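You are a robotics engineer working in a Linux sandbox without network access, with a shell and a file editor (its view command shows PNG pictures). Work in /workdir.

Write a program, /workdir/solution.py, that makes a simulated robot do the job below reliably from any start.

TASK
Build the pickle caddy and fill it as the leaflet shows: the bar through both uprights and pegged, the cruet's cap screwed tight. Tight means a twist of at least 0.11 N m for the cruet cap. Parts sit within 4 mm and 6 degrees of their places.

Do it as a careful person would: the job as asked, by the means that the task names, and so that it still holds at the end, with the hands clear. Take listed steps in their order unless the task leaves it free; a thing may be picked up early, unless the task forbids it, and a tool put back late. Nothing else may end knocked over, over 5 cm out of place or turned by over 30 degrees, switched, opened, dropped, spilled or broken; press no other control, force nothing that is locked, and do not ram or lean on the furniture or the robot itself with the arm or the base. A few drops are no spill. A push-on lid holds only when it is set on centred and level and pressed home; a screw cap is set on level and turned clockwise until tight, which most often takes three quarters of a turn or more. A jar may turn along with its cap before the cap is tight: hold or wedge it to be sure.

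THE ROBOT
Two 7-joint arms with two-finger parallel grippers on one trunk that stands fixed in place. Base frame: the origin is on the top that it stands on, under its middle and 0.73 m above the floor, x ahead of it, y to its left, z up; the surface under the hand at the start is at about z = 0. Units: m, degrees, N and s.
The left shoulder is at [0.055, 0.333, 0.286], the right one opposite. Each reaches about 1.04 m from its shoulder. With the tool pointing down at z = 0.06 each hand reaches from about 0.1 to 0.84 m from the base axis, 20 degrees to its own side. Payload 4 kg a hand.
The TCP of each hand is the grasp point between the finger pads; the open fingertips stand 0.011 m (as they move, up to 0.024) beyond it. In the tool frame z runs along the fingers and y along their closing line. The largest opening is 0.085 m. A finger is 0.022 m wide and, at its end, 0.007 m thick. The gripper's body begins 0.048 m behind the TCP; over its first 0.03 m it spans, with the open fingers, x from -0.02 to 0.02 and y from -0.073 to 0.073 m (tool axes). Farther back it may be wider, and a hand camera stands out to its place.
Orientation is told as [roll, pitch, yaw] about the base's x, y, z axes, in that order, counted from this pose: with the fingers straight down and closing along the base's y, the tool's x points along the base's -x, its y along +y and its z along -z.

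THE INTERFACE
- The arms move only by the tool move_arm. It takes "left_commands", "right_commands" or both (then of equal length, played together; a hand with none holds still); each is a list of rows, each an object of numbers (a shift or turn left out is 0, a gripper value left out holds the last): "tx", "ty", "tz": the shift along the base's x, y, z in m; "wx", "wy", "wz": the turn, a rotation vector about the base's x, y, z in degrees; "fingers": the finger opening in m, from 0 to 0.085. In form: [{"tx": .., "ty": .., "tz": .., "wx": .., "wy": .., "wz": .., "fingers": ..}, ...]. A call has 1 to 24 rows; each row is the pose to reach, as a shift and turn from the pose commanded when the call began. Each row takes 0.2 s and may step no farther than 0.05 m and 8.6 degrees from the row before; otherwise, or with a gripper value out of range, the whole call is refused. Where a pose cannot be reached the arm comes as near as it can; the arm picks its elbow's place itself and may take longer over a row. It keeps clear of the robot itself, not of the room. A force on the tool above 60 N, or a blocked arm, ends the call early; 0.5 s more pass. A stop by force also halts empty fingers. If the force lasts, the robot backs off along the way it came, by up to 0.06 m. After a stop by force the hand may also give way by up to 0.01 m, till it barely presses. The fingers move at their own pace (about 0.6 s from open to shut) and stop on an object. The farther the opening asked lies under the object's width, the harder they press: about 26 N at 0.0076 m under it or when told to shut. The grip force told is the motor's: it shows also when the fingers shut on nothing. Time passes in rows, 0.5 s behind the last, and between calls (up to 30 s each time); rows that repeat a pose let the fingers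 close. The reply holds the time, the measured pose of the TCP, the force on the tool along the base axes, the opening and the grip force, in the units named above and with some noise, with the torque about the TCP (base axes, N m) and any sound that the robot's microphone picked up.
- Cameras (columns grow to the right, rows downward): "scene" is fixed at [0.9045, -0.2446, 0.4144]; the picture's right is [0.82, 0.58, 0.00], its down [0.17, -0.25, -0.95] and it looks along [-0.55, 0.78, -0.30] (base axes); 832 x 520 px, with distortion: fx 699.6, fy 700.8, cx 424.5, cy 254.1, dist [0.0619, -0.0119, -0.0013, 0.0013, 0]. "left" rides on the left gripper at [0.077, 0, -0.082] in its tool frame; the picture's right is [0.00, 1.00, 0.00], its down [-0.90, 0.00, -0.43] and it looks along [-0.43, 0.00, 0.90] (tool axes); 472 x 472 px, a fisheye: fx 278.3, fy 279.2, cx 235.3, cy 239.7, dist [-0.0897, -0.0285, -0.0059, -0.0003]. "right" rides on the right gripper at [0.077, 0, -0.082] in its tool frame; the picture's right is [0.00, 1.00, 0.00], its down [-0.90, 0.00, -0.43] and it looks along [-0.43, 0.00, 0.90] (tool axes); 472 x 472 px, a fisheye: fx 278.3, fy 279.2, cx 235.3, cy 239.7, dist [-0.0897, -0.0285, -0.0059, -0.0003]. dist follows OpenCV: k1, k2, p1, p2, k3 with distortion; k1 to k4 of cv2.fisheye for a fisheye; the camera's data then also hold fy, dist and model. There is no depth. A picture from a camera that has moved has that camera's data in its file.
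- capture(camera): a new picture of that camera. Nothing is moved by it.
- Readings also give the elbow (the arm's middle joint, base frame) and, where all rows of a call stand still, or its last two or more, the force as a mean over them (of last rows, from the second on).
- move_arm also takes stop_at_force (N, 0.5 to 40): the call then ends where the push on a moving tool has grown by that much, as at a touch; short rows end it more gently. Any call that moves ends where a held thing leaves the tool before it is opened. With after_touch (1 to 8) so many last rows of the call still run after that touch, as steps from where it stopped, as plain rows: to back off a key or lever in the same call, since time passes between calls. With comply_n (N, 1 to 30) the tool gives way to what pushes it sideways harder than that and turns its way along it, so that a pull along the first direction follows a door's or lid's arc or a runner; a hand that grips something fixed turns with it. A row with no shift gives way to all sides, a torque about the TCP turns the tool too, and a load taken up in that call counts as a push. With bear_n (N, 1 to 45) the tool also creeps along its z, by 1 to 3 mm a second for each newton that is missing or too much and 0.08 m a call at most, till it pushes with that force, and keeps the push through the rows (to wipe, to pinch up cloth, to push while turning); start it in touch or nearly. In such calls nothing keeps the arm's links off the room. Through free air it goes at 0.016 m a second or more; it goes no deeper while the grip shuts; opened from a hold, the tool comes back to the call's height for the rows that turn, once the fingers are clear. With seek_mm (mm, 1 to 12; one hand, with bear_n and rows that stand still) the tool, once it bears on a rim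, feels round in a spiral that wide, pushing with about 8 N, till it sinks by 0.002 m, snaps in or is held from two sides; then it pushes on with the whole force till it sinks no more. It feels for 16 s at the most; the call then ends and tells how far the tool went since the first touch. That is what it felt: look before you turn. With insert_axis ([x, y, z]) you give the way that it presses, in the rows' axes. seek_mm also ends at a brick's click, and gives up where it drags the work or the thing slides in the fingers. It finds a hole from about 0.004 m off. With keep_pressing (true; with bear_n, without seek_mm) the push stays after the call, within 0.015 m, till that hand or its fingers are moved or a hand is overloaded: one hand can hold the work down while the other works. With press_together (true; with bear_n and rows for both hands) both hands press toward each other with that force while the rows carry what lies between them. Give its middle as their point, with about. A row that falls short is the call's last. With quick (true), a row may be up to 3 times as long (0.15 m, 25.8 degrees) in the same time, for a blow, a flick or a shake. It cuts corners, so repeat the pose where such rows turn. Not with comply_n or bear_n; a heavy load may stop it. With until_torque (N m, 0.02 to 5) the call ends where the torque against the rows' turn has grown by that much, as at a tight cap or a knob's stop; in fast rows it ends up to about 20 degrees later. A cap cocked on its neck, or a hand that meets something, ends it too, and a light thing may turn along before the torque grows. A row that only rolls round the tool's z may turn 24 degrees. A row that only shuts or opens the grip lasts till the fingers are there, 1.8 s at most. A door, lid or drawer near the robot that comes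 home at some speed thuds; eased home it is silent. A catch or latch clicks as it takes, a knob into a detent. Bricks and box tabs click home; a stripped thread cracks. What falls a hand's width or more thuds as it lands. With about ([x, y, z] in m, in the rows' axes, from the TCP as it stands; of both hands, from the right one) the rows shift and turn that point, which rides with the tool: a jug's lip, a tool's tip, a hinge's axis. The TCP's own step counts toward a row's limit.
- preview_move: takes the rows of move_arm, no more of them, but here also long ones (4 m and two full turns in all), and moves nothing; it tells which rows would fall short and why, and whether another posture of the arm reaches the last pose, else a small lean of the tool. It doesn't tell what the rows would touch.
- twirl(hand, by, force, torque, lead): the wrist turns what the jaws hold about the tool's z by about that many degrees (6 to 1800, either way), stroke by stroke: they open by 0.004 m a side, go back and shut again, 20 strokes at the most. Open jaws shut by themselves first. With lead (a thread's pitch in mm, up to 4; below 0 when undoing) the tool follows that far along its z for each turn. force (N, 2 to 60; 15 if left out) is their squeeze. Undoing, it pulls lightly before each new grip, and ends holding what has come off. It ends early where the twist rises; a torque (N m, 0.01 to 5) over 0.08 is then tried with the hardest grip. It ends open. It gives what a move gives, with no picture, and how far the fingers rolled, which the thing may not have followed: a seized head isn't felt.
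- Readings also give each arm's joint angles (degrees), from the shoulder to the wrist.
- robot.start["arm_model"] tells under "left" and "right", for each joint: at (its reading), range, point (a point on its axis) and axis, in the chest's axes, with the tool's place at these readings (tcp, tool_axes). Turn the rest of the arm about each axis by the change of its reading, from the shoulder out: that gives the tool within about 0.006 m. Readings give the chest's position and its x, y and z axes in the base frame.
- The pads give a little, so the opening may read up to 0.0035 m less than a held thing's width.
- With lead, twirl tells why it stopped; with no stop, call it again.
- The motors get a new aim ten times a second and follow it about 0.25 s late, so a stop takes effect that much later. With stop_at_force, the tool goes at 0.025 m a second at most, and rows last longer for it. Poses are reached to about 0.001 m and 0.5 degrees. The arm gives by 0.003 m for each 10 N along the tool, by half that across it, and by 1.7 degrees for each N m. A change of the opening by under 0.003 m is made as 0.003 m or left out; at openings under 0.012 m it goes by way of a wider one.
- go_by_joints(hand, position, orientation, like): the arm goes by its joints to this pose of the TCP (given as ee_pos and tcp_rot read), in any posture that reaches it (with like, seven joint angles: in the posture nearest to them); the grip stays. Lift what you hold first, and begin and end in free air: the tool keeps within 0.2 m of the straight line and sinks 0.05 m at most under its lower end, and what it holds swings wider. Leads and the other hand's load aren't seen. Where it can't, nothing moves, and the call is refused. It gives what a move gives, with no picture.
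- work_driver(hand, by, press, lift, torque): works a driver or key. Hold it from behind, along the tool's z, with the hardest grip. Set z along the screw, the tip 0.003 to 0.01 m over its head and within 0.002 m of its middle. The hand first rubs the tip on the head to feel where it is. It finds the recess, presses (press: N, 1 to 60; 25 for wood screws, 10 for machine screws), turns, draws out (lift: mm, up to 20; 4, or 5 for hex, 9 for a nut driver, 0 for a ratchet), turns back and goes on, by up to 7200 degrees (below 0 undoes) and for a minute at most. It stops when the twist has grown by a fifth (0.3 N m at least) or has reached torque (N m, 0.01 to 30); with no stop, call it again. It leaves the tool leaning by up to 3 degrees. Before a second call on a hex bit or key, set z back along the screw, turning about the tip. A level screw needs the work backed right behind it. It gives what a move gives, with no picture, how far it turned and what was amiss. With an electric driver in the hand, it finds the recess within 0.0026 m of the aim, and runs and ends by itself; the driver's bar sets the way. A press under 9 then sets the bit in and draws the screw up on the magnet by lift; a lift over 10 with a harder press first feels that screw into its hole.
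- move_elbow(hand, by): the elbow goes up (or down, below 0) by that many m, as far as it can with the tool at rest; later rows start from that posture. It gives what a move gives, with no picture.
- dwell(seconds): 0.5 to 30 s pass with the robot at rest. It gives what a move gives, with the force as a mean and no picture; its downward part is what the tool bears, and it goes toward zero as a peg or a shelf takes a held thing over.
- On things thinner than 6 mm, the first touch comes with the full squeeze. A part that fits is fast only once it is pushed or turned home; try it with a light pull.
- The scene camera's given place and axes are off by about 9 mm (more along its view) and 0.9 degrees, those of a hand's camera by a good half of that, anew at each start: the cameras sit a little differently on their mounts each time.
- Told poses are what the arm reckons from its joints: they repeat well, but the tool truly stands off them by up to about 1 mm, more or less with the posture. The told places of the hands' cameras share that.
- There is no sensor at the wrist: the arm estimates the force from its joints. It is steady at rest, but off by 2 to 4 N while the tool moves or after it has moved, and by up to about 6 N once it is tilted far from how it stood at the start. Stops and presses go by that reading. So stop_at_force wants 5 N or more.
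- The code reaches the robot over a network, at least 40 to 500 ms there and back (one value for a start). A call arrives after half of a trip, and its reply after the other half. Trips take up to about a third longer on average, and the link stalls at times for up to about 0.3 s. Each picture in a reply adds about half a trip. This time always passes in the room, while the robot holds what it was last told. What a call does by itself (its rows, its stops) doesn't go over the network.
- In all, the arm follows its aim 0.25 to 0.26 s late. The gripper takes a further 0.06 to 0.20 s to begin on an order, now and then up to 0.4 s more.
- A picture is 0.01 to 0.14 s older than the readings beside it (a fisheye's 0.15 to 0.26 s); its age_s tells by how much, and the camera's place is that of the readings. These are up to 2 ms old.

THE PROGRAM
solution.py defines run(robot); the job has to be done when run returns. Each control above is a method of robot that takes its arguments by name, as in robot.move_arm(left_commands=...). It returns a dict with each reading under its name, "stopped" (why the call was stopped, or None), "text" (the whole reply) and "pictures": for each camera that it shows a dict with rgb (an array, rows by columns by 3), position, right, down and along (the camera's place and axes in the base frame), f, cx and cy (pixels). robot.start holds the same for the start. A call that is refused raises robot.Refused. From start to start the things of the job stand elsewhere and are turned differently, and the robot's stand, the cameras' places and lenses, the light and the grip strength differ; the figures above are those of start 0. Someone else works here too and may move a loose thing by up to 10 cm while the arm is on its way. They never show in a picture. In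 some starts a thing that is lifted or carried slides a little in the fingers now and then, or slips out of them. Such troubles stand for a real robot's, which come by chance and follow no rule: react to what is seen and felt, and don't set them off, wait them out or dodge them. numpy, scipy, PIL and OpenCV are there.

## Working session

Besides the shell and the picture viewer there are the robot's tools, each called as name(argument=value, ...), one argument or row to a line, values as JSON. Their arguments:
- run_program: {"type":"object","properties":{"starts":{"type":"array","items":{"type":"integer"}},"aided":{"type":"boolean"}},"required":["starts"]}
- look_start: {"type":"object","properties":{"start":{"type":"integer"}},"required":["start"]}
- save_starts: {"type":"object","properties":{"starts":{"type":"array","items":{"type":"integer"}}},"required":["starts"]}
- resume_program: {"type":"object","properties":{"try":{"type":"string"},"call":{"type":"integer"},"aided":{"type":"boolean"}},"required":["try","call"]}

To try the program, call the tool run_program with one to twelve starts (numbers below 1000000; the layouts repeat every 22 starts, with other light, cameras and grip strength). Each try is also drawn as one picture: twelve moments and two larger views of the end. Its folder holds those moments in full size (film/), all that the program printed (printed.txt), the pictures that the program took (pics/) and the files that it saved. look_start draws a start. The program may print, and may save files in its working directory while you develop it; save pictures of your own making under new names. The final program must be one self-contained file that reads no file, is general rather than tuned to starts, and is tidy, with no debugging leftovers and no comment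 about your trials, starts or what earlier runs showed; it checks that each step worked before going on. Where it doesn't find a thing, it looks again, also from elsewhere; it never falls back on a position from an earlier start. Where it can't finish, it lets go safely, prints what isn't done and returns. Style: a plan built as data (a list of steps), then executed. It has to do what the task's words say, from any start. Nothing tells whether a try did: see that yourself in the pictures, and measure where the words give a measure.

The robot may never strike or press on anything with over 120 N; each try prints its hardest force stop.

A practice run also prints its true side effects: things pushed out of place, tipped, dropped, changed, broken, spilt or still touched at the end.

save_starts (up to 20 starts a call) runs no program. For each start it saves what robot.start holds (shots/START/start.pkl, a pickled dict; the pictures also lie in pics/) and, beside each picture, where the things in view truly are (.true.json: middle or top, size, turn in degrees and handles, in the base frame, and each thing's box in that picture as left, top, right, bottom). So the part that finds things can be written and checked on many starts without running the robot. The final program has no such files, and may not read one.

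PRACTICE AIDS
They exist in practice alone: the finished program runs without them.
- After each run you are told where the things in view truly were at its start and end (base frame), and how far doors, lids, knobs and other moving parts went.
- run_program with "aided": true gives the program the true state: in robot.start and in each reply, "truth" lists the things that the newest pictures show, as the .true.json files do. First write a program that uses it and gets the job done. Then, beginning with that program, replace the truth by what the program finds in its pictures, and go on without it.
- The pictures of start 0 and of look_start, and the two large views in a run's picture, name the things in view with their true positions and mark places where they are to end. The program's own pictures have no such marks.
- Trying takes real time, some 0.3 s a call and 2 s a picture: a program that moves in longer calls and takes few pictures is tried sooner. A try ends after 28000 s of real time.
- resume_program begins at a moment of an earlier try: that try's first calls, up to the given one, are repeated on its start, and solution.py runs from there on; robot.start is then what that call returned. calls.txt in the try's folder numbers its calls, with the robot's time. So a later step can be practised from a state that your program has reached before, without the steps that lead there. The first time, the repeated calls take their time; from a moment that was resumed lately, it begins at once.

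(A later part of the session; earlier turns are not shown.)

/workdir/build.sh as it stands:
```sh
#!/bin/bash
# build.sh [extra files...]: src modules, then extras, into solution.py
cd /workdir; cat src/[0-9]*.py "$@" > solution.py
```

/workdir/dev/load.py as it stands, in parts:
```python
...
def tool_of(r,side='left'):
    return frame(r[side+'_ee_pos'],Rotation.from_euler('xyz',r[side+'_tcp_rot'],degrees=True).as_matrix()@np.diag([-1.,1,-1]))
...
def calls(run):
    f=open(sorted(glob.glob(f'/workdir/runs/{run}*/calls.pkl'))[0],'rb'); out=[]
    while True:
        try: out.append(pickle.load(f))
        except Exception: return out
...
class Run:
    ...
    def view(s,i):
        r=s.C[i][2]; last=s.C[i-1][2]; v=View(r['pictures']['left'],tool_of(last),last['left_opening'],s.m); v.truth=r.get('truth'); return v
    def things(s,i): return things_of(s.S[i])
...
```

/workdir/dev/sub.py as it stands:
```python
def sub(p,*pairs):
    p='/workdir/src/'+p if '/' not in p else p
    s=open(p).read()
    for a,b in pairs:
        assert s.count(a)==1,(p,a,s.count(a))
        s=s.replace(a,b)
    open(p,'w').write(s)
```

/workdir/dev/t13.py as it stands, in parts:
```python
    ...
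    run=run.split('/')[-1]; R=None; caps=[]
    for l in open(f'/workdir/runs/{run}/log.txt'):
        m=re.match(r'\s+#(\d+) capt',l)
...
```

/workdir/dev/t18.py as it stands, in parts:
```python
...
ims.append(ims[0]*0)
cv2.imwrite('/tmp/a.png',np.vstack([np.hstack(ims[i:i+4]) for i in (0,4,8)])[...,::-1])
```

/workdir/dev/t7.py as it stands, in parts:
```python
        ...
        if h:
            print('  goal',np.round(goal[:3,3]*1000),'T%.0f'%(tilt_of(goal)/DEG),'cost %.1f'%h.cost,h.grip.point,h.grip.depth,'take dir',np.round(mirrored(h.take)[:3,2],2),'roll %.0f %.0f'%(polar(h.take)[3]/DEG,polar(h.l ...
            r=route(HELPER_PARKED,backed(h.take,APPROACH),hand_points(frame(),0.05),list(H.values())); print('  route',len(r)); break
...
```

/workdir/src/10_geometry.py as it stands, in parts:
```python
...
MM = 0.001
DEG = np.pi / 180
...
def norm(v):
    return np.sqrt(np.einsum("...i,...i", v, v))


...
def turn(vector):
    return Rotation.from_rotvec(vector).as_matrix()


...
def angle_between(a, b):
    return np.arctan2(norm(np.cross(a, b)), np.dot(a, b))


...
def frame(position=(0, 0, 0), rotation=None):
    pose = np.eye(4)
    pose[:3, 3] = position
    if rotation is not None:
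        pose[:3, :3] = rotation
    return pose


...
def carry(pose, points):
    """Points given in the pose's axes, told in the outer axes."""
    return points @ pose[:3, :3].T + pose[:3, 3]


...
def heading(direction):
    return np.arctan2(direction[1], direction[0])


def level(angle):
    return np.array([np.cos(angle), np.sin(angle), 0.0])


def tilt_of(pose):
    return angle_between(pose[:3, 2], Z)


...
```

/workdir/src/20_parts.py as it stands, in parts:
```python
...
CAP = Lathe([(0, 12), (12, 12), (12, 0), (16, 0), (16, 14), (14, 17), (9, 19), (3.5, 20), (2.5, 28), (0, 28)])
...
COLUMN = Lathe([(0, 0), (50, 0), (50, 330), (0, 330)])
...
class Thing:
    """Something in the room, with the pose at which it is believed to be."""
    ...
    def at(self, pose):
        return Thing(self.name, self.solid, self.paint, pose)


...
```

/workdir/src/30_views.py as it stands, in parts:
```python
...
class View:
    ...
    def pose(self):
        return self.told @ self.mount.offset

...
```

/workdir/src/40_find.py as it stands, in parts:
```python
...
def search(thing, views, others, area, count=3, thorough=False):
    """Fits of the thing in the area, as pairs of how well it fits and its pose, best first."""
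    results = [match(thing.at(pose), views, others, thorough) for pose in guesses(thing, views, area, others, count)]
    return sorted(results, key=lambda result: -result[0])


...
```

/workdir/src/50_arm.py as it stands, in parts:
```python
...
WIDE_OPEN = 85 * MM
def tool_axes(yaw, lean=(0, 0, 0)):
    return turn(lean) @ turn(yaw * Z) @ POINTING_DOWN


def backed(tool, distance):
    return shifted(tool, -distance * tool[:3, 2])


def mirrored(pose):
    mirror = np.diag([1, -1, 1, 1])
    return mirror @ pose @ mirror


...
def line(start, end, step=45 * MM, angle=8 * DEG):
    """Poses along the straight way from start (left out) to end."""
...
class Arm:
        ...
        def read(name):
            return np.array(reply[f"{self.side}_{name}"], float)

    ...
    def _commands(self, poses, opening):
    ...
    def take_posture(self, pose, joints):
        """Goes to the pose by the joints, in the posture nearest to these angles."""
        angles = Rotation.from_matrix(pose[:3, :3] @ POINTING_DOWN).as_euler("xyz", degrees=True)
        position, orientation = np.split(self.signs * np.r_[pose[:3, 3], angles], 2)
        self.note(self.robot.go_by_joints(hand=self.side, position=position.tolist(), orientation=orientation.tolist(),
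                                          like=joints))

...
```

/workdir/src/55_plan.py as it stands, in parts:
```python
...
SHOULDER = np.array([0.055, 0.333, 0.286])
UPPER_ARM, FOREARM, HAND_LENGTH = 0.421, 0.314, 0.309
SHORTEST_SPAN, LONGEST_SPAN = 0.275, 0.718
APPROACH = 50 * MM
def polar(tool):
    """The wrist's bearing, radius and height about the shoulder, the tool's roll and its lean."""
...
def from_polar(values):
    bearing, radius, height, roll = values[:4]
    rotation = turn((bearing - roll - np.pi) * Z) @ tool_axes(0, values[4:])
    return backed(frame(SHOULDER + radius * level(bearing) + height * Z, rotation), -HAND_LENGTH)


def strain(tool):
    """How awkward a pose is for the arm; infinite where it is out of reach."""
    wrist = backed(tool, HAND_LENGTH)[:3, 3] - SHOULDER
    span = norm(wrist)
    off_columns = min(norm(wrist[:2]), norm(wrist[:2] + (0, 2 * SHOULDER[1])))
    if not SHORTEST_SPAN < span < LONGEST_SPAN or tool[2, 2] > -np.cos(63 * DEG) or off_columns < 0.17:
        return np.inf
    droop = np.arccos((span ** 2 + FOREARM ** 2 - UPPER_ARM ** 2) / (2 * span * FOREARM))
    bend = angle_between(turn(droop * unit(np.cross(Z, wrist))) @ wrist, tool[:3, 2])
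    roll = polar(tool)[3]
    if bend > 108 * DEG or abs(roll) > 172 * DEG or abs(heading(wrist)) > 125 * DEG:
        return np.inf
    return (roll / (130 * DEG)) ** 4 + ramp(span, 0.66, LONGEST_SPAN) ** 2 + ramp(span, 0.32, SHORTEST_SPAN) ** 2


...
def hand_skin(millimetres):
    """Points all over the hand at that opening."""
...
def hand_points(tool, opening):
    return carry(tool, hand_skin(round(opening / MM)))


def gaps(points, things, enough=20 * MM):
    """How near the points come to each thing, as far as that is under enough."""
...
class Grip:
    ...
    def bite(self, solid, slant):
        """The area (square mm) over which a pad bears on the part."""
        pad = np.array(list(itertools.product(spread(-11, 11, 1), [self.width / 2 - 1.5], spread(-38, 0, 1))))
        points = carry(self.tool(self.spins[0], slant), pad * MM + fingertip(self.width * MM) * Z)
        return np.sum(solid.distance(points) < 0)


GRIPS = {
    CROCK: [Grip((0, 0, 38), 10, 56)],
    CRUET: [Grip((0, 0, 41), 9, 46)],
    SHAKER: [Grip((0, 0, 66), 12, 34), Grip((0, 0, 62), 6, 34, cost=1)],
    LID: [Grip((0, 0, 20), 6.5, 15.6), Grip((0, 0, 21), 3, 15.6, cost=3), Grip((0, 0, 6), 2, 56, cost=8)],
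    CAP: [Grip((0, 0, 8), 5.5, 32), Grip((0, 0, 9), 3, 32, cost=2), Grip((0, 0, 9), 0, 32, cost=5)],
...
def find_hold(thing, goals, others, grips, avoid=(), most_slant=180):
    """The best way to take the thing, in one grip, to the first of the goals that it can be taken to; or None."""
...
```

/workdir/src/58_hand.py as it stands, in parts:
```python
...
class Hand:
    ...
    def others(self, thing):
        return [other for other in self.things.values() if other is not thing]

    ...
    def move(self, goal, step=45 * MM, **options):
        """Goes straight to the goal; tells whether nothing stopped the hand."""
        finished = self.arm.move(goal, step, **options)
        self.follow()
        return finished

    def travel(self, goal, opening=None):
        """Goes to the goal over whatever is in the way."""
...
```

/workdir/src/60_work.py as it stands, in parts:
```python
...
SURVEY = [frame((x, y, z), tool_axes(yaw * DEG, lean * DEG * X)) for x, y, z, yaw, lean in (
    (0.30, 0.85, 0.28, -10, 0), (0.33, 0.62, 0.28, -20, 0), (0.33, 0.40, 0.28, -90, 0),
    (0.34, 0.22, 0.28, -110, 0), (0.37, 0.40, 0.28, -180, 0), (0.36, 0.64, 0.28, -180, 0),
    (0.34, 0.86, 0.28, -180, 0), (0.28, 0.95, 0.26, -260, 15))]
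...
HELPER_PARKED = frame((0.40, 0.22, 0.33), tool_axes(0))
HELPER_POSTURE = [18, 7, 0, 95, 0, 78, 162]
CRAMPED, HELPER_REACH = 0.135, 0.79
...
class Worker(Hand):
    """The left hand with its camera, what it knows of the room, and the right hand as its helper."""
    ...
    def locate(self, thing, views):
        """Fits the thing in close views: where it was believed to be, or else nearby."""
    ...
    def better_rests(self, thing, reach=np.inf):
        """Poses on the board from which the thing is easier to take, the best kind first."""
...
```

```bash
cd /workdir; export OMP_NUM_THREADS=1 OPENBLAS_NUM_THREADS=1; cat dev/e3.py; grep -v "capt\|dwel" runs/025_start3/log.txt | cut -c1-330 | head -40; cd dev; python3 - <<'E'
from load import *
C=calls('025_start3')
P=[c for c in C if c[0]=='preview_move']
print(len(P)); 
for c in P[:3]: print({k:(v if k!='pictures' else 0) for k,v in c[2].items()})
E
```

```text
def run(robot):
    log=[]; L=H(robot,'left',log); Rr=H(robot,'right',log); T=truth(robot)
    for rows in ([dict(tx=0.05),dict(tx=0.05,tz=-0.05)],[dict(ty=0.05),dict(ty=0.6),dict(ty=0.0,wz=170)],[dict(tx=0.1-L.p[0],ty=0.4-L.p[1],tz=-0.1)]):
        t=time.time(); r=robot.preview_move(left_commands=rows); print({k:v for k,v in r.items() if k!='truth'},time.time()-t)
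    Rr.go([0.40,-0.22,0.33])
    for x,y,yaw,tilt in [(0.30,0.85,-10,0),(0.33,0.62,-20,0),(0.33,0.40,-90,0),(0.34,0.22,-110,0),(0.37,0.40,-180,0),(0.36,0.64,-180,0),(0.34,0.86,-180,0),(0.28,0.95,-270,15)]:
        L.go([x,y,0.28 if not tilt else 0.26],R=Ro.from_euler('x',tilt,degrees=True).as_matrix()@rot([0,0,yaw]),hold=1); L.cap('survey')
    b=np.array(T['caddy base'][0]['centre'])
    for yaw in (-250,-150,-50):
        R=rot([0,0,yaw]); p=b*[1,1,0]+[0,0,0.2]-R[:,0]*0.05
        L.go(p,R=R,hold=1); L.cap('base')
    pickle.dump(dict(log=log,start=robot.start),open('log.pkl','wb'))
  #1 move 15  t510 (299.7 850.1 280.3) (0.0 0.0 -10.0) F(-0.1 0.9 -0.6) T(0.06 -0.07 -0.03) op54.7 (-49 40 37 58 -23 88 -90) 
  #2 prev
  #3 prev
  #4 prev
  #5 prev
4
{'stopped': None, 'text': 'right hand would fall short: row 10, 11 (row 10: the arm would meet the other arm; short by 0.036 m and 219.0 degrees; no clear posture reaches the last pose from here; it does with the tool turned by [11.0, 9.0, -2.0] degrees about the base axes)', 'right hand would fall short': 'row 10, 11 (row 10: the arm would meet the other arm; short by 0.036 m and 219.0 degrees; no clear posture reaches the last pose from here; it does with the tool turned by [11.0, 9.0, -2.0] degrees about the base axes)', 'truth': [{'name': 'caddy base', 'centre': [0.358, 0.597, 0.024], 'size': [0.21, 0.15, 0.024], 'yaw': 3.0, 'tilt': 0, 'foot_top_z': [0.012, 0.036]}, {'name': 'white pickle crock', 'centre': [0.326, 0.56, 0.044], 'size': [0.056, 0.056, 0.052], 'yaw': -122.0, 'tilt': 0, 'foot_top_z': [0.018, 0.07]}, {'name': 'blue pickle crock', 'centre': [0.397, 0.565, 0.044], 'size': [0.056, 0.056, 0.052], 'yaw': 30.0, 'tilt': 0, 'foot_top_z': [0.018, 0.07]}, {'name': 'soy cruet', 'centre': [0.32, 0.632, 0.055], 'size': [0.046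, 0.046, 0.074], 'yaw': 173.0, 'tilt': 0, 'foot_top_z': [0.018, 0.092]}, {'name': 'chilli shaker', 'centre': [0.299, 0.719, 0.052], 'size': [0.034, 0.034, 0.08], 'yaw': 33.0, 'tilt': 0, 'foot_top_z': [0.012, 0.092]}, {'name': 'caddy upright', 'centre': [0.27, 0.591, 0.091], 'size': [0.01, 0.056, 0.146], 'yaw': 3.0, 'tilt': 0, 'foot_top_z': [0.018, 0.164]}, {'name': 'locking peg', 'centre': [0.42, 0.31, 0.038], 'size': [0.007, 0.024, 0.052], 'yaw': 90.0, 'tilt': 0, 'foot_top_z': [0.012, 0.064]}, {'name': 'caddy upright', 'centre': [0.447, 0.602, 0.091], 'size': [0.01, 0.056, 0.146], 'yaw': 3.0, 'tilt': 0, 'foot_top_z': [0.018, 0.164]}, {'name': 'locking peg', 'centre': [0.42, 0.89, 0.038], 'size': [0.007, 0.024, 0.052], 'yaw': 90.0, 'tilt': 0, 'foot_top_z': [0.012, 0.064]}, {'name': 'carrying bar', 'centre': [0.21, 0.6, 0.02], 'size': [0.25, 0.016, 0.016], 'yaw': 90.0, 'tilt': 0, 'foot_top_z': [0.012, 0.028]}, {'name': 'white crock lid', 'centre': [0.325, 0.56, 0.077], 'size': [0.056, 0.056, 0.026], 'yaw': -178.0, 'tilt': 0, 'foot_top_z': [0.064, 0.09]}, {'name': 'blue crock lid', 'centre': [0.397, 0.565, 0.077], 'size': [0.056, 0.056, 0.026], 'yaw': 58.0, 'tilt': 0, 'foot_top_z': [0.064, 0.09]}, {'name': 'cruet cap', 'centre': [0.152, 0.353, 0.014], 'size': [0.032, 0.032, 0.028], 'yaw': 93.0, 'tilt': 0, 'foot_top_z': [0.0, 0.028]}, {'name': 'teal t-shirt', 'centre': [0.278, -0.14, 0.022], 'corners': [[0.389, -0.122, 0.015], [0.275, -0.045, 0.017], [0.172, -0.171, 0.01], [0.334, -0.256, 0.005]], 'top_z': 0.065, 'own_corners': [[0.329, -0.117, 0.003], [0.274, -0.146, 0.002], [0.246, -0.078, 0.001], [0.322, -0.255, 0.002]], 'lies_open': 0.22, 'neck': [0.233, -0.175, 0.002]}, {'name': 'pickle caddy leaflet', 'centre': [0.045, 0.675, 0.133], 'size': [0.42, 0.193, 0.265], 'yaw':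 90.0, 'tilt': 0, 'foot_top_z': [0.0, 0.265]}, {'name': 'black board', 'centre': [0.32, 0.6, 0.015], 'size': [0.72, 0.3, 0.03], 'yaw': 90.0, 'tilt': 0, 'foot_top_z': [0.0, 0.03]}], 'pictures': 0}
{'stopped': None, 'text': 'every row is in reach', 'every row is in reach': '', 'truth': [{'name': 'caddy base', 'centre': [0.358, 0.597, 0.024], 'size': [0.21, 0.15, 0.024], 'yaw': 3.0, 'tilt': 0, 'foot_top_z': [0.012, 0.036]}, {'name': 'white pickle crock', 'centre': [0.326, 0.56, 0.044], 'size': [0.056, 0.056, 0.052], 'yaw': -122.0, 'tilt': 0, 'foot_top_z': [0.018, 0.07]}, {'name': 'blue pickle crock', 'centre': [0.397, 0.565, 0.044], 'size': [0.056, 0.056, 0.052], 'yaw': 30.0, 'tilt': 0, 'foot_top_z': [0.018, 0.07]}, {'name': 'soy cruet', 'centre': [0.32, 0.632, 0.055], 'size': [0.046, 0.046, 0.074], 'yaw': 173.0, 'tilt': 0, 'foot_top_z': [0.018, 0.092]}, {'name': 'chilli shaker', 'centre': [0.299, 0.719, 0.052], 'size': [0.034, 0.034, 0.08], 'yaw': 33.0, 'tilt': 0, 'foot_top_z': [0.012, 0.092]}, {'name': 'caddy upright', 'centre': [0.27, 0.591, 0.091], 'size': [0.01, 0.056, 0.146], 'yaw': 3.0, 'tilt': 0, 'foot_top_z': [0.018, 0.164]}, {'name': 'locking peg', 'centre': [0.42, 0.31, 0.038], 'size': [0.007, 0.024, 0.052], 'yaw': 90.0, 'tilt': 0, 'foot_top_z': [0.012, 0.064]}, {'name': 'caddy upright', 'centre': [0.447, 0.602, 0.091], 'size': [0.01, 0.056, 0.146], 'yaw': 3.0, 'tilt': 0, 'foot_top_z': [0.018, 0.164]}, {'name': 'locking peg', 'centre': [0.42, 0.89, 0.038], 'size': [0.007, 0.024, 0.052], 'yaw': 90.0, 'tilt': 0, 'foot_top_z': [0.012, 0.064]}, {'name': 'carrying bar', 'centre': [0.21, 0.6, 0.02], 'size': [0.25, 0.016, 0.016], 'yaw': 90.0, 'tilt': 0, 'foot_top_z': [0.012, 0.028]}, {'name': 'white crock lid', 'centre': [0.325, 0.56, 0.077], 'size': [0.056, 0.056, 0.026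], 'yaw': -178.0, 'tilt': 0, 'foot_top_z': [0.064, 0.09]}, {'name': 'blue crock lid', 'centre': [0.397, 0.565, 0.077], 'size': [0.056, 0.056, 0.026], 'yaw': 58.0, 'tilt': 0, 'foot_top_z': [0.064, 0.09]}, {'name': 'cruet cap', 'centre': [0.152, 0.353, 0.014], 'size': [0.032, 0.032, 0.028], 'yaw': 93.0, 'tilt': 0, 'foot_top_z': [0.0, 0.028]}, {'name': 'teal t-shirt', 'centre': [0.278, -0.14, 0.022], 'corners': [[0.389, -0.122, 0.015], [0.275, -0.045, 0.017], [0.172, -0.171, 0.01], [0.334, -0.256, 0.005]], 'top_z': 0.065, 'own_corners': [[0.329, -0.117, 0.003], [0.274, -0.146, 0.002], [0.246, -0.078, 0.001], [0.322, -0.255, 0.002]], 'lies_open': 0.22, 'neck': [0.233, -0.175, 0.002]}, {'name': 'pickle caddy leaflet', 'centre': [0.045, 0.675, 0.133], 'size': [0.42, 0.193, 0.265], 'yaw': 90.0, 'tilt': 0, 'foot_top_z': [0.0, 0.265]}, {'name': 'black board', 'centre': [0.32, 0.6, 0.015], 'size': [0.72, 0.3, 0.03], 'yaw': 90.0, 'tilt': 0, 'foot_top_z': [0.0, 0.03]}], 'pictures': 0}
{'stopped': None, 'text': "right hand would fall short: row 9 (row 9: the arm would meet the robot's body; short by 0.053 m and 212.0 degrees; another posture of the arm reaches the last pose)", 'right hand would fall short': "row 9 (row 9: the arm would meet the robot's body; short by 0.053 m and 212.0 degrees; another posture of the arm reaches the last pose)", 'truth': [{'name': 'caddy base', 'centre': [0.358, 0.597, 0.024], 'size': [0.21, 0.15, 0.024], 'yaw': 3.0, 'tilt': 0, 'foot_top_z': [0.012, 0.036]}, {'name': 'white pickle crock', 'centre': [0.326, 0.56, 0.044], 'size': [0.056, 0.056, 0.052], 'yaw': -122.0, 'tilt': 0, 'foot_top_z': [0.018, 0.07]}, {'name': 'blue pickle crock', 'centre': [0.397, 0.565, 0.044], 'size': [0.056, 0.056, 0.052], 'yaw': 30.0, 'tilt': 0, 'foot_top_z': [0.018, 0.07]},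 {'name': 'soy cruet', 'centre': [0.32, 0.632, 0.055], 'size': [0.046, 0.046, 0.074], 'yaw': 173.0, 'tilt': 0, 'foot_top_z': [0.018, 0.092]}, {'name': 'chilli shaker', 'centre': [0.299, 0.719, 0.052], 'size': [0.034, 0.034, 0.08], 'yaw': 33.0, 'tilt': 0, 'foot_top_z': [0.012, 0.092]}, {'name': 'caddy upright', 'centre': [0.27, 0.591, 0.091], 'size': [0.01, 0.056, 0.146], 'yaw': 3.0, 'tilt': 0, 'foot_top_z': [0.018, 0.164]}, {'name': 'locking peg', 'centre': [0.42, 0.31, 0.038], 'size': [0.007, 0.024, 0.052], 'yaw': 90.0, 'tilt': 0, 'foot_top_z': [0.012, 0.064]}, {'name': 'caddy upright', 'centre': [0.447, 0.602, 0.091], 'size': [0.01, 0.056, 0.146], 'yaw': 3.0, 'tilt': 0, 'foot_top_z': [0.018, 0.164]}, {'name': 'locking peg', 'centre': [0.42, 0.89, 0.038], 'size': [0.007, 0.024, 0.052], 'yaw': 90.0, 'tilt': 0, 'foot_top_z': [0.012, 0.064]}, {'name': 'carrying bar', 'centre': [0.21, 0.6, 0.02], 'size': [0.25, 0.016, 0.016], 'yaw': 90.0, 'tilt': 0, 'foot_top_z': [0.012, 0.028]}, {'name': 'white crock lid', 'centre': [0.325, 0.56, 0.077], 'size': [0.056, 0.056, 0.026], 'yaw': -178.0, 'tilt': 0, 'foot_top_z': [0.064, 0.09]}, {'name': 'blue crock lid', 'centre': [0.397, 0.565, 0.077], 'size': [0.056, 0.056, 0.026], 'yaw': 58.0, 'tilt': 0, 'foot_top_z': [0.064, 0.09]}, {'name': 'cruet cap', 'centre': [0.152, 0.353, 0.014], 'size': [0.032, 0.032, 0.028], 'yaw': 93.0, 'tilt': 0, 'foot_top_z': [0.0, 0.028]}, {'name': 'teal t-shirt', 'centre': [0.278, -0.14, 0.022], 'corners': [[0.389, -0.122, 0.015], [0.275, -0.045, 0.017], [0.172, -0.171, 0.01], [0.334, -0.256, 0.005]], 'top_z': 0.065, 'own_corners': [[0.329, -0.117, 0.003], [0.274, -0.146, 0.002], [0.246, -0.078, 0.001], [0.322, -0.255, 0.002]], 'lies_open': 0.22, 'neck': [0.233, -0.175, 0.002]}, {'name': 'pickle caddy leaflet',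 'centre': [0.045, 0.675, 0.133], 'size': [0.42, 0.193, 0.265], 'yaw': 90.0, 'tilt': 0, 'foot_top_z': [0.0, 0.265]}, {'name': 'black board', 'centre': [0.32, 0.6, 0.015], 'size': [0.72, 0.3, 0.03], 'yaw': 90.0, 'tilt': 0, 'foot_top_z': [0.0, 0.03]}], 'pictures': 0}
```

```bash
cd /workdir/dev; export OMP_NUM_THREADS=1 OPENBLAS_NUM_THREADS=1; python3 t11.py 028_start47 028_start51 028_start40 028_start55 027_start34 028_start39
```

```text
028_start47 ('152.1 352.3 14.0', '0.0') [152. 352.  14.] 0 axis [-0. -0.  1.]
   helper none 2.4s
   left none 2.8s
028_start51 ('152.4 297.5 14.0', '0.0') [152. 298.  14.] 0 axis [-0.  0.  1.]
   helper none 3.0s
   left none 1.9s
028_start40 ('155.4 357.4 19.2', '33.9') [155. 357.  19.] 34 axis [-0.56 -0.03  0.83]
   helper cost 22.1 (0, 0, 9) 0 tcp [160. 348.  36.] wrist [189. 217. 315.] roll -103 goal tilt 0 1.2s
   left none 1.2s
028_start55 ('164.0 355.1 20.0', '40.9') [164. 355.  20.] 41 axis [-0.65 -0.03  0.76]
   helper cost 22.5 (0, 0, 9) 3 tcp [172. 349.  35.] wrist [247. 252. 319.] roll -85 goal tilt 25 3.2s
   left none 2.1s
027_start34 ('154.2 344.1 12.3', '132.6') [154. 344.  12.] 133 axis [ 0.09  0.73 -0.68]
   helper cost 28.3 (0, 0, 9) 0 tcp [162. 337.  37.] wrist [275. 286. 320.] roll -10 goal tilt 90 2.2s
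   left cost 29.5 (0, 0, 9) 0 tcp [163. 355.  32.] wrist [280. 541. 249.] roll -33 goal tilt 38 3.1s
028_start39 ('179.0 364.9 14.0', '0.0') [179. 365.  14.] 0 axis [-0.  0.  1.]
   helper cost 9.1 (0, 0, 9) 3 tcp [183. 362.  29.] wrist [245. 311. 327.] roll 67 goal tilt 0 2.4s
   left cost 12.5 (0, 0, 9) 0 tcp [191. 369.  29.] wrist [344. 427. 291.] roll -3 goal tilt 0 3.7s
```

```bash
cd /workdir; export OMP_NUM_THREADS=1 OPENBLAS_NUM_THREADS=1; cat > dev/prev.py <<'E'

def _main(robot):
    w=Worker(robot); w.helper.move(HELPER_PARKED); w.travel(SURVEY[0]); h=w.helper.arm
    h.take_posture(HELPER_PARKED,HELPER_POSTURE)
    via=mirrored(frame((0.30,0.20,0.16),tool_axes(-120*DEG)))
    rng=np.random.default_rng(0); out=[]
    def ok(tool):
        wrist=backed(tool,HAND_LENGTH)[:3,3]-SHOULDER
        return norm(wrist)<0.728 and abs(polar(tool)[3])<172*DEG
    col=Thing('c',COLUMN,pose=frame(SHOULDER*(1,1,0)))
    while len(out)<700:
        p=(rng.uniform(0.15,0.185),rng.uniform(0.29,0.37),0.032)
        tool=frame(p,tool_axes(rng.uniform(-np.pi,np.pi),rng.uniform(0,45)*DEG*level(rng.uniform(0,2*np.pi))))
        if gaps(hand_points(tool,0.05),[col]).min()<0.002: continue
        t=mirrored(tool)
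        if not ok(t): continue
        up=backed(t,APPROACH)
        a,b=polar(h.pose),polar(up)
        rows=[from_polar(v) for v in np.linspace(a,b,13)[1:]]+line(up,t,20*MM)
        r=robot.r.preview_move(**h._commands(rows,0.05))
        out.append((tool,len(rows),r['text']))
    _pk.dump(out,open('prev.pkl','wb'))
    import json; json.dump(robot.start['arm_model'],open('model.json','w'),default=lambda x:np.asarray(x).tolist())
E
./build.sh dev/trace.py dev/prev.py
```

```text
(no output)
```

run_program(
  starts=[3],
)

```text
start 3: the program ran to its end; ended at 240 s after 703 calls; force stops 0; side effects: none; picture: runs/029_start3/film.png
truly, at the start (base frame, m): caddy base middle [0.358, 0.597, 0.024], turned 3.0 degrees; white pickle crock middle [0.483, 0.415, 0.035], turned -168.0 degrees; blue pickle crock middle [0.275, 0.785, 0.038], turned 90.0 degrees; soy cruet middle [0.368, 0.216, 0.037], turned 124.0 degrees; chilli shaker middle [0.299, 0.719, 0.052], turned 33.0 degrees; caddy upright middle [0.39, 0.4, 0.085], turned 90.0 degrees; locking peg middle [0.42, 0.31, 0.038], turned 90.0 degrees; caddy upright middle [0.39, 0.8, 0.085], turned 90.0 degrees; locking peg middle [0.42, 0.89, 0.038], turned 90.0 degrees; carrying bar middle [0.21, 0.6, 0.02], turned 90.0 degrees; white crock lid middle [0.233, 0.274, 0.025], turned 94.0 degrees; blue crock lid middle [0.195, 0.84, 0.025], turned 79.0 degrees; cruet cap middle [0.152, 0.353, 0.014], turned 93.0 degrees; pickle caddy leaflet middle [0.045, 0.675, 0.133], turned 90.0 degrees; black board middle [0.32, 0.6, 0.015], turned 90.0 degrees; teal t-shirt middle [0.278, -0.14, 0.022], its own corners (two of the hem, then the upper outer ends) [[0.329, -0.117, 0.003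], [0.274, -0.146, 0.002], [0.246, -0.078, 0.001], [0.322, -0.255, 0.002]], the middle of its top edge [0.233, -0.175, 0.002], 22% lying open
truly, at the end (base frame, m): caddy base middle [0.358, 0.597, 0.024], turned 3.0 degrees; white pickle crock middle [0.483, 0.415, 0.035], turned -168.0 degrees; blue pickle crock middle [0.275, 0.785, 0.038], turned 90.0 degrees; soy cruet middle [0.368, 0.216, 0.037], turned 124.0 degrees; chilli shaker middle [0.299, 0.719, 0.052], turned 33.0 degrees; caddy upright middle [0.39, 0.4, 0.085], turned 90.0 degrees; locking peg middle [0.42, 0.31, 0.038], turned 90.0 degrees; caddy upright middle [0.39, 0.8, 0.085], turned 90.0 degrees; locking peg middle [0.42, 0.89, 0.038], turned 90.0 degrees; carrying bar middle [0.21, 0.6, 0.02], turned 90.0 degrees; white crock lid middle [0.233, 0.274, 0.025], turned 94.0 degrees; blue crock lid middle [0.195, 0.84, 0.025], turned 79.0 degrees; cruet cap middle [0.152, 0.353, 0.014], turned 93.0 degrees; teal t-shirt middle [0.278, -0.14, 0.022], its own corners (two of the hem, then the upper outer ends) [[0.329, -0.117, 0.003], [0.274, -0.146, 0.002], [0.246, -0.078, 0.001], [0.322, -0.255, 0.002]], the middle of its top edge [0.233, -0.175, 0.002], 22% lying open; pickle caddy leaflet middle [0.045, 0.675, 0.133], turned 90.0 degrees; black board middle [0.32, 0.6, 0.015], turned 90.0 degrees
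```

```bash
cd /workdir/dev; export OMP_NUM_THREADS=1 OPENBLAS_NUM_THREADS=1; ls ../runs/029_start3; cat > t21.py <<'E'
from load import *
import re,collections
D=pickle.load(open('/workdir/runs/029_start3/prev.pkl','rb'))
def kind(t):
    if 'every row' in t: return 'ok'
    why=re.search(r'row \d+: ([^;]*)',t).group(1)
    return why+(' / other posture' if 'another posture' in t else ' / none')
print(collections.Counter(kind(t) for _,_,t in D))
import matplotlib; matplotlib.use('Agg'); import matplotlib.pyplot as plt
f,ax=plt.subplots(1,3,figsize=(18,7))
K=sorted({kind(t) for _,_,t in D})
for k in K:
    T=[tool for tool,n,t in D if kind(t)==k]
    W=np.array([backed(t,HAND_LENGTH)[:3,3] for t in T])*1000
    P=np.array([polar(mirrored(t)) for t in T])
    ax[0].scatter(W[:,0],W[:,1],s=12,label=k); ax[1].scatter(P[:,3]/DEG,np.hypot(W[:,0]-55,W[:,1]-333),s=12)
    col=Thing('c',COLUMN,pose=frame(SHOULDER*(1,1,0)))
    G=[gaps(hand_points(t,0.05),[col],0.1).min()*1000 for t in T]
    ax[2].scatter(G,W[:,0],s=12)
ax[0].legend(); ax[0].set_aspect('equal'); ax[0].set_title('wrist xy'); ax[1].set_title('roll vs wrist dist'); ax[2].set_title('gap to column vs wrist x')
plt.savefig('/tmp/a.png',dpi=80)
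E
python3 t21.py
```

```text
calls.pkl
calls.txt
film
film.png
log.txt
model.json
pics
prev.pkl
printed.txt
solution.py
states.pkl
Counter({'ok': 333, "the arm would meet the robot's body / none": 145, 'joint 7 at its end (1 is at the shoulder) / other posture': 82, 'joint 6, 7 at its end (1 is at the shoulder) / other posture': 47, "the arm would meet the robot's body / other posture": 28, 'joint 6, 7 at its end (1 is at the shoulder) / none': 27, 'joint 7 at its end (1 is at the shoulder) / none': 19, 'the arm would meet the other arm / other posture': 16, 'the arm would meet the other arm / none': 3})Traceback (most recent call last):
  File "/workdir/dev/t21.py", line 9, in <module>
    import matplotlib; matplotlib.use('Agg'); import matplotlib.pyplot as plt
    ^^^^^^^^^^^^^^^^^
ModuleNotFoundError: No module named 'matplotlib'
```

```bash
cd /workdir/dev; export OMP_NUM_THREADS=1 OPENBLAS_NUM_THREADS=1; cat > t21.py <<'E'
from load import *
import re,collections
D=pickle.load(open('/workdir/runs/029_start3/prev.pkl','rb'))
def kind(t):
    if 'every row' in t: return 'ok'
    why=re.search(r'row \d+: ([^;]*)',t).group(1)
    return ('body' if 'body' in why else 'arm' if 'other arm' in why else 'joint')+('+' if 'another posture' in t else '-')
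COL={'ok':(0,160,0),'body-':(0,0,255),'body+':(0,160,255),'joint+':(255,150,0),'joint-':(255,0,0),'arm+':(255,0,255),'arm-':(120,0,120)}
im=np.full((640,1800,3),255,np.uint8)
col=Thing('c',COLUMN,pose=frame(SHOULDER*(1,1,0)))
def plot(k,x,y,xr,yr,c):
    px=int(k*600+40+(x-xr[0])/(xr[1]-xr[0])*540); py=int(600-(y-yr[0])/(yr[1]-yr[0])*560); cv2.circle(im,(px,py),3,c,-1)
R=[((0,400),(50,450),'wrist x,y'),((-180,180),(60,360),'roll, wrist dist'),((0,60),(-180,180),'gap, roll')]
for k,(xr,yr,n) in enumerate(R):
    cv2.putText(im,n,(k*600+200,20),0,0.6,(0,0,0))
    for x in np.linspace(*xr,7): cv2.putText(im,'%d'%x,(int(k*600+30+(x-xr[0])/(xr[1]-xr[0])*540),625),0,0.4,(0,0,0))
    for y in np.linspace(*yr,7): cv2.putText(im,'%d'%y,(k*600,int(604-(y-yr[0])/(yr[1]-yr[0])*560)),0,0.4,(0,0,0))
for tool,n,t in D:
    W=backed(tool,HAND_LENGTH)[:3,3]*1000; roll=polar(mirrored(tool))[3]/DEG; g=gaps(hand_points(tool,0.05),[col],0.1).min()*1000; c=COL[kind(t)]
    plot(0,W[0],W[1],*R[0][:2],c); plot(1,roll,np.hypot(W[0]-55,W[1]-333),*R[1][:2],c); plot(2,g,roll,*R[2][:2],c)
for i,(k,c) in enumerate(COL.items()): cv2.putText(im,k,(520,40+18*i),0,0.5,c)
cv2.imwrite('/tmp/a.png',im)
E
python3 t21.py
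```

```text
(no output)
```

View /tmp/a.png

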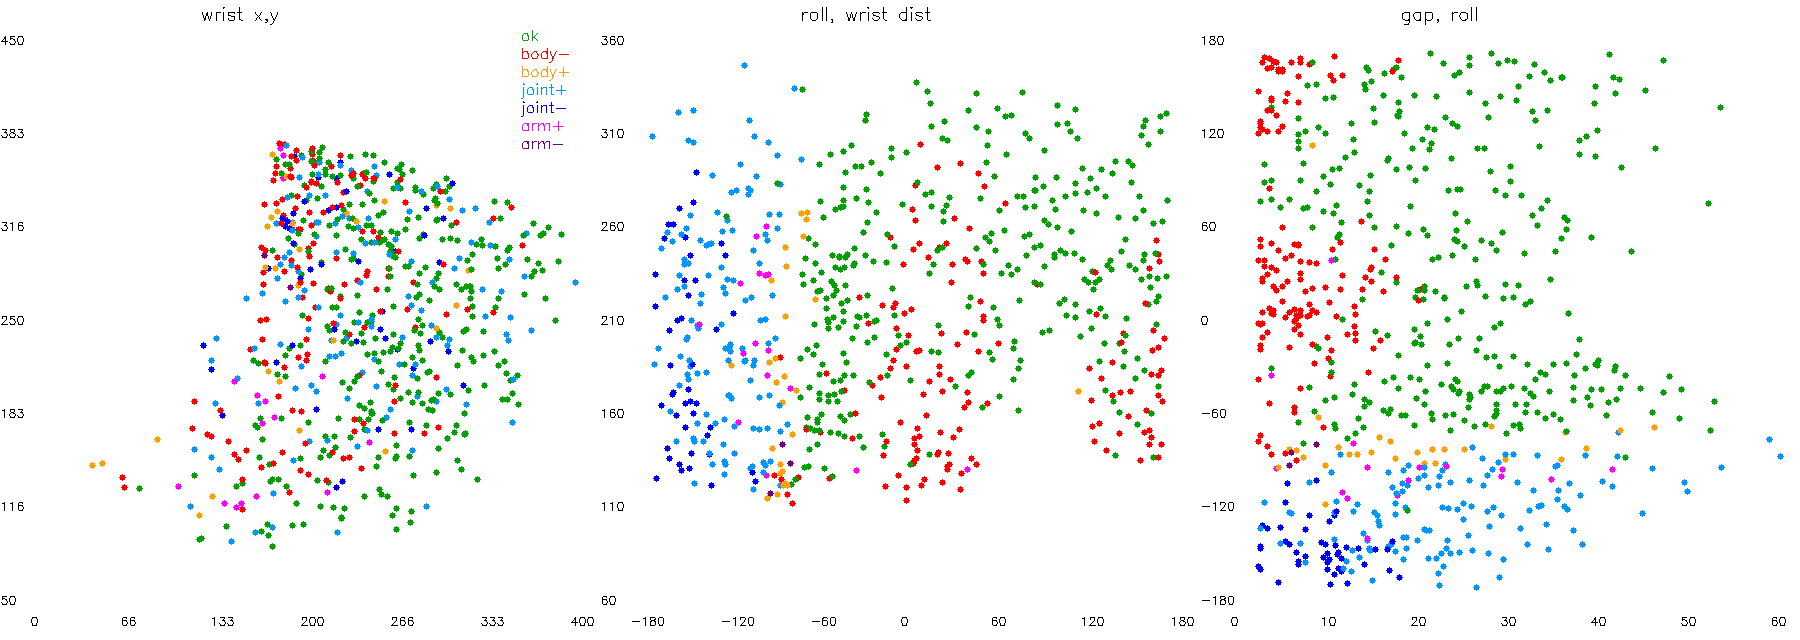

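```bash
cd /workdir/dev; export OMP_NUM_THREADS=1 OPENBLAS_NUM_THREADS=1; cat > t22.py <<'E'
from load import *
import re,collections
D=pickle.load(open('/workdir/runs/029_start3/prev.pkl','rb'))
D=[(tool,'every row' in t) for tool,n,t in D if polar(mirrored(tool))[3]>-65*DEG and ('every row' in t or 'body' in t)]
ok=np.array([o for _,o in D]); print(len(D),ok.sum())
def g(tool,pts): 
    p=carry(tool,pts); p=p[p[:,2]<0.45]
    return (np.hypot(p[:,0]-0.055,p[:,1]-0.333).min()-0.05)*1000
def tell(name,G):
    G=np.array(G); th=np.arange(-20,60,0.5); err=[np.sum((G>t)!=ok) for t in th]
    print(name,'best th %.1f errs %d'%(th[np.argmin(err)],min(err)),'blocked max',np.round(np.sort(G[~ok])[-6:],1),'ok min',np.round(np.sort(G[ok])[:4],1))
for op in (50,65,85): tell('open %d'%op,[g(t,hand_skin(op)) for t,_ in D])
def box(b):
    e=np.reshape(b,(3,2)); return np.array(list(itertools.product(*(np.linspace(a,c,9) for a,c in e))))*MM
for z in (-48,-30,-10,10):
  for x in (20,35):
    tell('box %d %d'%(z,x),[g(t,np.vstack([hand_skin(50),box((-x,x,-73,73,-100,z))])) for t,_ in D])
for name,pos,rot in (('40 blocked',(160,348,36),(-20.7,-15.6,156.3)),('40 ok',(163.6,355.3,37.2),(-3.8,-12.4,176.1)),('47',(157.3,351.9,28.6),(0,-15.2,173.3)),('7',(155.3,299,29.8),(0.2,-9.9,-175.3)),('34',(162,335.7,36.8),(-23.5,-2.4,-119.5)),('55',(171.8,348.4,34),(-15.4,-17.4,169.8))):
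    t=tool_of({'left_ee_pos':np.array(pos)*MM,'left_tcp_rot':rot}); print(name,[round(g(t,hand_skin(op)),1) for op in (50,65,85)])
E
python3 t22.py
```

```text
454 314
open 50 best th 8.0 errs 64 blocked max [16.9 17.7 18.2 18.4 20.6 20.8] ok min [2.1 2.7 2.7 3.5]
open 65 best th 8.0 errs 55 blocked max [14.1 14.7 15.6 15.9 17.4 18.4] ok min [2.1 2.7 2.7 3.5]
open 85 best th 6.0 errs 25 blocked max [ 8.1  8.6  8.8  9.5 10.  10.2] ok min [2.1 2.7 2.7 3.5]
box -48 20 best th 6.5 errs 42 blocked max [14.  14.2 14.3 14.5 15.4 16.7] ok min [2.1 2.7 2.7 3.5]
box -48 35 best th 5.0 errs 63 blocked max [12.6 12.8 14.3 14.5 15.4 16.7] ok min [-8.1 -8.  -4.2 -3.6]
box -30 20 best th 6.5 errs 26 blocked max [10.7 11.  11.8 11.8 15.2 15.6] ok min [2.1 2.7 2.7 3. ]
box -30 35 best th 3.5 errs 64 blocked max [ 7.9  9.4 11.  11.8 15.2 15.6] ok min [-10.9  -8.1  -7.2  -6.8]
box -10 20 best th 5.0 errs 30 blocked max [6.2 6.3 7.1 7.5 8.2 8.8] ok min [-2.  -0.3  0.7  1.2]
box -10 35 best th -2.5 errs 74 blocked max [4.8 6.  6.2 7.5 8.2 8.9] ok min [-13.7 -13.3 -11.5 -10.6]
box 10 20 best th 2.5 errs 60 blocked max [5.8 5.9 6.  6.2 6.3 7. ] ok min [-9.7 -7.8 -7.6 -7.2]
box 10 35 best th -6.5 errs 89 blocked max [4.3 4.7 4.8 5.9 6.  7.1] ok min [-19.6 -18.8 -18.2 -16.9]
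40 blocked [np.float64(5.5), np.float64(5.5), np.float64(5.5)]
40 ok [np.float64(19.6), np.float64(19.6), np.float64(19.6)]
47 [np.float64(17.7), np.float64(17.7), np.float64(17.7)]
7 [np.float64(10.2), np.float64(10.2), np.float64(10.2)]
34 [np.float64(10.2), np.float64(8.1), np.float64(4.5)]
55 [np.float64(31.0), np.float64(31.0), np.float64(31.0)]
```

```bash
cd /workdir/dev; export OMP_NUM_THREADS=1 OPENBLAS_NUM_THREADS=1; python3 - <<'E'
from sub import sub
sub('55_plan.py',('''def strain(tool):
    """How awkward a pose is for the arm; infinite where it is out of reach."""
    wrist = backed(tool, HAND_LENGTH)[:3, 3] - SHOULDER
    span = norm(wrist)
    off_columns = min(norm(wrist[:2]), norm(wrist[:2] + (0, 2 * SHOULDER[1])))
    if not SHORTEST_SPAN < span < LONGEST_SPAN or tool[2, 2] > -np.cos(63 * DEG) or off_columns < 0.17:
        return np.inf
''','''def near_column(tool):
    """Whether the robot would refuse the pose: it keeps the hand, as if wide open, well off the arms' columns."""
    columns = [axis for axis in SHOULDER[:2] * [(1, 1), (1, -1)] if norm(tool[:2, 3] - axis) < 0.3]
    return any(norm(hand_points(tool, WIDE_OPEN)[:, :2] - axis).min() < COLUMN.high[0] + 9 * MM for axis in columns)


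def strain(tool):
    """How awkward a pose is for the arm; infinite where it is out of reach."""
    wrist = backed(tool, HAND_LENGTH)[:3, 3] - SHOULDER
    span = norm(wrist)
    if not SHORTEST_SPAN < span < LONGEST_SPAN or tool[2, 2] > -np.cos(63 * DEG):
        return np.inf
'''),('''abs(heading(wrist)) > 125 * DEG:''','''abs(heading(wrist)) > 125 * DEG or near_column(tool):'''))
E
cat > t11.py <<'E'
from load import *
import re
col=lambda t:(norm(hand_points(t,WIDE_OPEN)[:,:2]-SHOULDER[:2]).min()-0.05)*1000
for run in sys.argv[1:]:
    R=Run(run); log=open(glob.glob(f'/workdir/runs/{run}/log.txt')[0]).read()
    k=log.index('SET_RIGHT cap'); call=int(re.search(r'#(\d+)',log[k:]).group(1))
    i0=max(c for c in R.caps if c<call)
    T=R.things(i0); cap=T['cap']; V=[R.view(c) for c in R.caps if c<call][-2:]
    w=Worker.__new__(Worker); w.things=T; w.failed_takes=[]; w.seats={}; w.load=None
    w.locate(cap,V); pose=cap.pose
    print(run,np.round(cap.centre*1e3),round(tilt_of(cap.pose)/DEG),'axis',np.round(cap.pose[:3,2],2),flush=True)
    def tell(name,hold,t0,f=lambda p:p):
        if not hold: return print('  ',name,'none','%.1fs'%(time.time()-t0),flush=True)
        t=f(hold.take); print('  ',name,'cost %.1f'%hold.cost,hold.grip.point,hold.grip.depth,'tcp',np.round(t[:3,3]*1e3),'wrist',np.round(backed(t,.309)[:3,3]*1e3),'roll %.0f'%(polar(hold.take)[3]/DEG),'col %.0f'%col(t),'bite %.0f'%hold.grip.bite(CAP,angle_between(-t[:3,2],cap.pose[:3,2])/DEG),'goal tilt',round(tilt_of(hold.goal)/DEG),'%.1fs'%(time.time()-t0),flush=True)
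    for yaw in (0,4,8,11):
        cap.pose=pose@frame(rotation=turn(yaw*DEG*Z))
        H={n:o.at(mirrored(o.pose)) for n,o in T.items()}; twin=H['cap']; others=[o for o in H.values() if o is not twin]
        t0=time.time(); tell('helper',find_hold(twin,map(mirrored,w.better_rests(cap,HELPER_REACH)),others,GRIPS[CAP]),t0,mirrored)
    t0=time.time(); tell('left',find_hold(cap,w.better_rests(cap),w.others(cap),GRIPS[CAP]),t0)
E
(python3 t11.py 028_start47 028_start51 028_start40 027_start25 > /tmp/a.txt & python3 t11.py 028_start55 027_start34 028_start39 027_start33 >/tmp/b.txt; wait; cat /tmp/a.txt /tmp/b.txt)
```

```text
028_start47 [152. 352.  14.] 0 axis [-0. -0.  1.]
   helper cost 9.8 (0, 0, 9) 3 tcp [156. 353.  29.] wrist [209. 356. 334.] roll -74 col 11 bite 123 goal tilt 0 2.0s
   helper cost 11.7 (0, 0, 9) 3 tcp [157. 352.  29.] wrist [237. 342. 327.] roll -82 col 17 bite 123 goal tilt 0 2.0s
   helper cost 10.8 (0, 0, 9) 0 tcp [156. 352.  32.] wrist [210. 349. 337.] roll -80 col 9 bite 84 goal tilt 0 1.9s
   helper cost 9.0 (0, 0, 9) 3 tcp [156. 352.  29.] wrist [209. 352. 334.] roll -78 col 10 bite 123 goal tilt 0 1.8s
   left none 2.0s
028_start51 [152. 298.  14.] 0 axis [-0.  0.  1.]
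   helper cost 10.7 (0, 0, 9) 0 tcp [156. 297.  32.] wrist [210. 290. 337.] roll -83 col 14 bite 84 goal tilt 0 2.3s
   helper cost 8.6 (0, 0, 9) 3 tcp [156. 297.  29.] wrist [210. 294. 334.] roll -80 col 13 bite 123 goal tilt 0 2.7s
   helper cost 8.1 (0, 0, 9) 3 tcp [156. 298.  29.] wrist [210. 298. 334.] roll -76 col 12 bite 123 goal tilt 0 2.5s
   helper cost 8.8 (0, 0, 9) 3 tcp [156. 298.  29.] wrist [210. 301. 334.] roll -73 col 12 bite 123 goal tilt 0 2.9s
   left none 1.9s
028_start40 [155. 357.  19.] 34 axis [-0.56 -0.03  0.83]
   helper cost 20.7 (0, 0, 9) 0 tcp [162. 351.  38.] wrist [212. 271. 332.] roll -90 col 12 bite 89 goal tilt 0 1.7s
   helper cost 20.7 (0, 0, 9) 0 tcp [162. 353.  38.] wrist [216. 287. 335.] roll -87 col 14 bite 89 goal tilt 0 1.6s
   helper cost 20.8 (0, 0, 9) 0 tcp [162. 354.  38.] wrist [219. 303. 337.] roll -84 col 15 bite 89 goal tilt 0 1.7s
   helper cost 20.8 (0, 0, 9) 0 tcp [162. 350.  37.] wrist [207. 256. 328.] roll -93 col 11 bite 89 goal tilt 0 1.7s
   left none 1.9s
027_start25 [152. 352.  14.] 0 axis [-0.  0.  1.]
   helper cost 11.6 (0, 0, 9) 0 tcp [156. 352.  32.] wrist [210. 349. 337.] roll -80 col 9 bite 84 goal tilt 0 2.0s
   helper cost 10.3 (0, 0, 9) 3 tcp [156. 352.  29.] wrist [209. 353. 334.] roll -76 col 10 bite 123 goal tilt 0 1.9s
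   helper none 1.8s
   helper none 1.9s
   left none 1.9s
028_start55 [164. 355.  20.] 41 axis [-0.65 -0.03  0.76]
   helper cost 17.6 (0, 0, 9) 0 tcp [169. 353.  40.] wrist [191. 325. 347.] roll -82 col 13 bite 89 goal tilt 0 1.8s
   helper cost 17.7 (0, 0, 9) 0 tcp [169. 354.  40.] wrist [192. 341. 348.] roll -79 col 14 bite 89 goal tilt 0 1.8s
   helper cost 18.2 (0, 0, 9) 0 tcp [169. 355.  40.] wrist [191. 357. 348.] roll -76 col 15 bite 89 goal tilt 0 2.0s
   helper cost 22.0 (0, 0, 9) 3 tcp [172. 348.  35.] wrist [242. 234. 314.] roll -87 col 31 bite 142 goal tilt 25 2.3s
   left none 2.0s
027_start34 [154. 344.  12.] 133 axis [ 0.09  0.73 -0.68]
   helper none 0.9s
   helper cost 28.9 (0, 0, 9) 0 tcp [163. 336.  37.] wrist [288. 278. 314.] roll -12 col 10 bite 118 goal tilt 90 1.1s
   helper cost 29.6 (0, 0, 9) 0 tcp [164. 335.  36.] wrist [300. 270. 306.] roll -14 col 16 bite 118 goal tilt 90 1.3s
   helper none 1.1s
   left cost 33.5 (0, 0, 9) 0 tcp [166. 348.  35.] wrist [323. 448. 281.] roll -45 col 16 bite 104 goal tilt 45 2.1s
028_start39 [179. 365.  14.] 0 axis [-0.  0.  1.]
   helper cost 9.1 (0, 0, 9) 3 tcp [183. 362.  29.] wrist [245. 311. 327.] roll 67 col 21 bite 123 goal tilt 0 2.5s
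   helper cost 9.1 (0, 0, 9) 3 tcp [183. 362.  29.] wrist [249. 316. 327.] roll 71 col 21 bite 123 goal tilt 0 2.6s
   helper cost 9.2 (0, 0, 9) 3 tcp [184. 362.  29.] wrist [252. 321. 327.] roll 75 col 21 bite 123 goal tilt 0 2.4s
   helper cost 9.3 (0, 0, 9) 3 tcp [183. 361.  29.] wrist [241. 306. 327.] roll 63 col 21 bite 123 goal tilt 0 2.2s
   left cost 12.5 (0, 0, 9) 0 tcp [191. 368.  29.] wrist [348. 415. 291.] roll -1 col 81 bite 85 goal tilt 0 3.5s
027_start33 [164. 355.  20.] 41 axis [-0.65 -0.02  0.76]
   helper cost 17.7 (0, 0, 9) 0 tcp [169. 353.  39.] wrist [192. 328. 347.] roll -81 col 13 bite 89 goal tilt 0 1.9s
   helper cost 17.7 (0, 0, 9) 0 tcp [168. 350.  39.] wrist [186. 284. 340.] roll -89 col 10 bite 89 goal tilt 0 2.0s
   helper cost 18.7 (0, 0, 9) 0 tcp [169. 355.  40.] wrist [192. 361. 348.] roll -76 col 15 bite 89 goal tilt 0 1.9s
   helper cost 21.6 (0, 0, 9) 3 tcp [172. 347.  35.] wrist [243. 237. 314.] roll -87 col 31 bite 142 goal tilt 25 2.4s
   left none 1.9s
```

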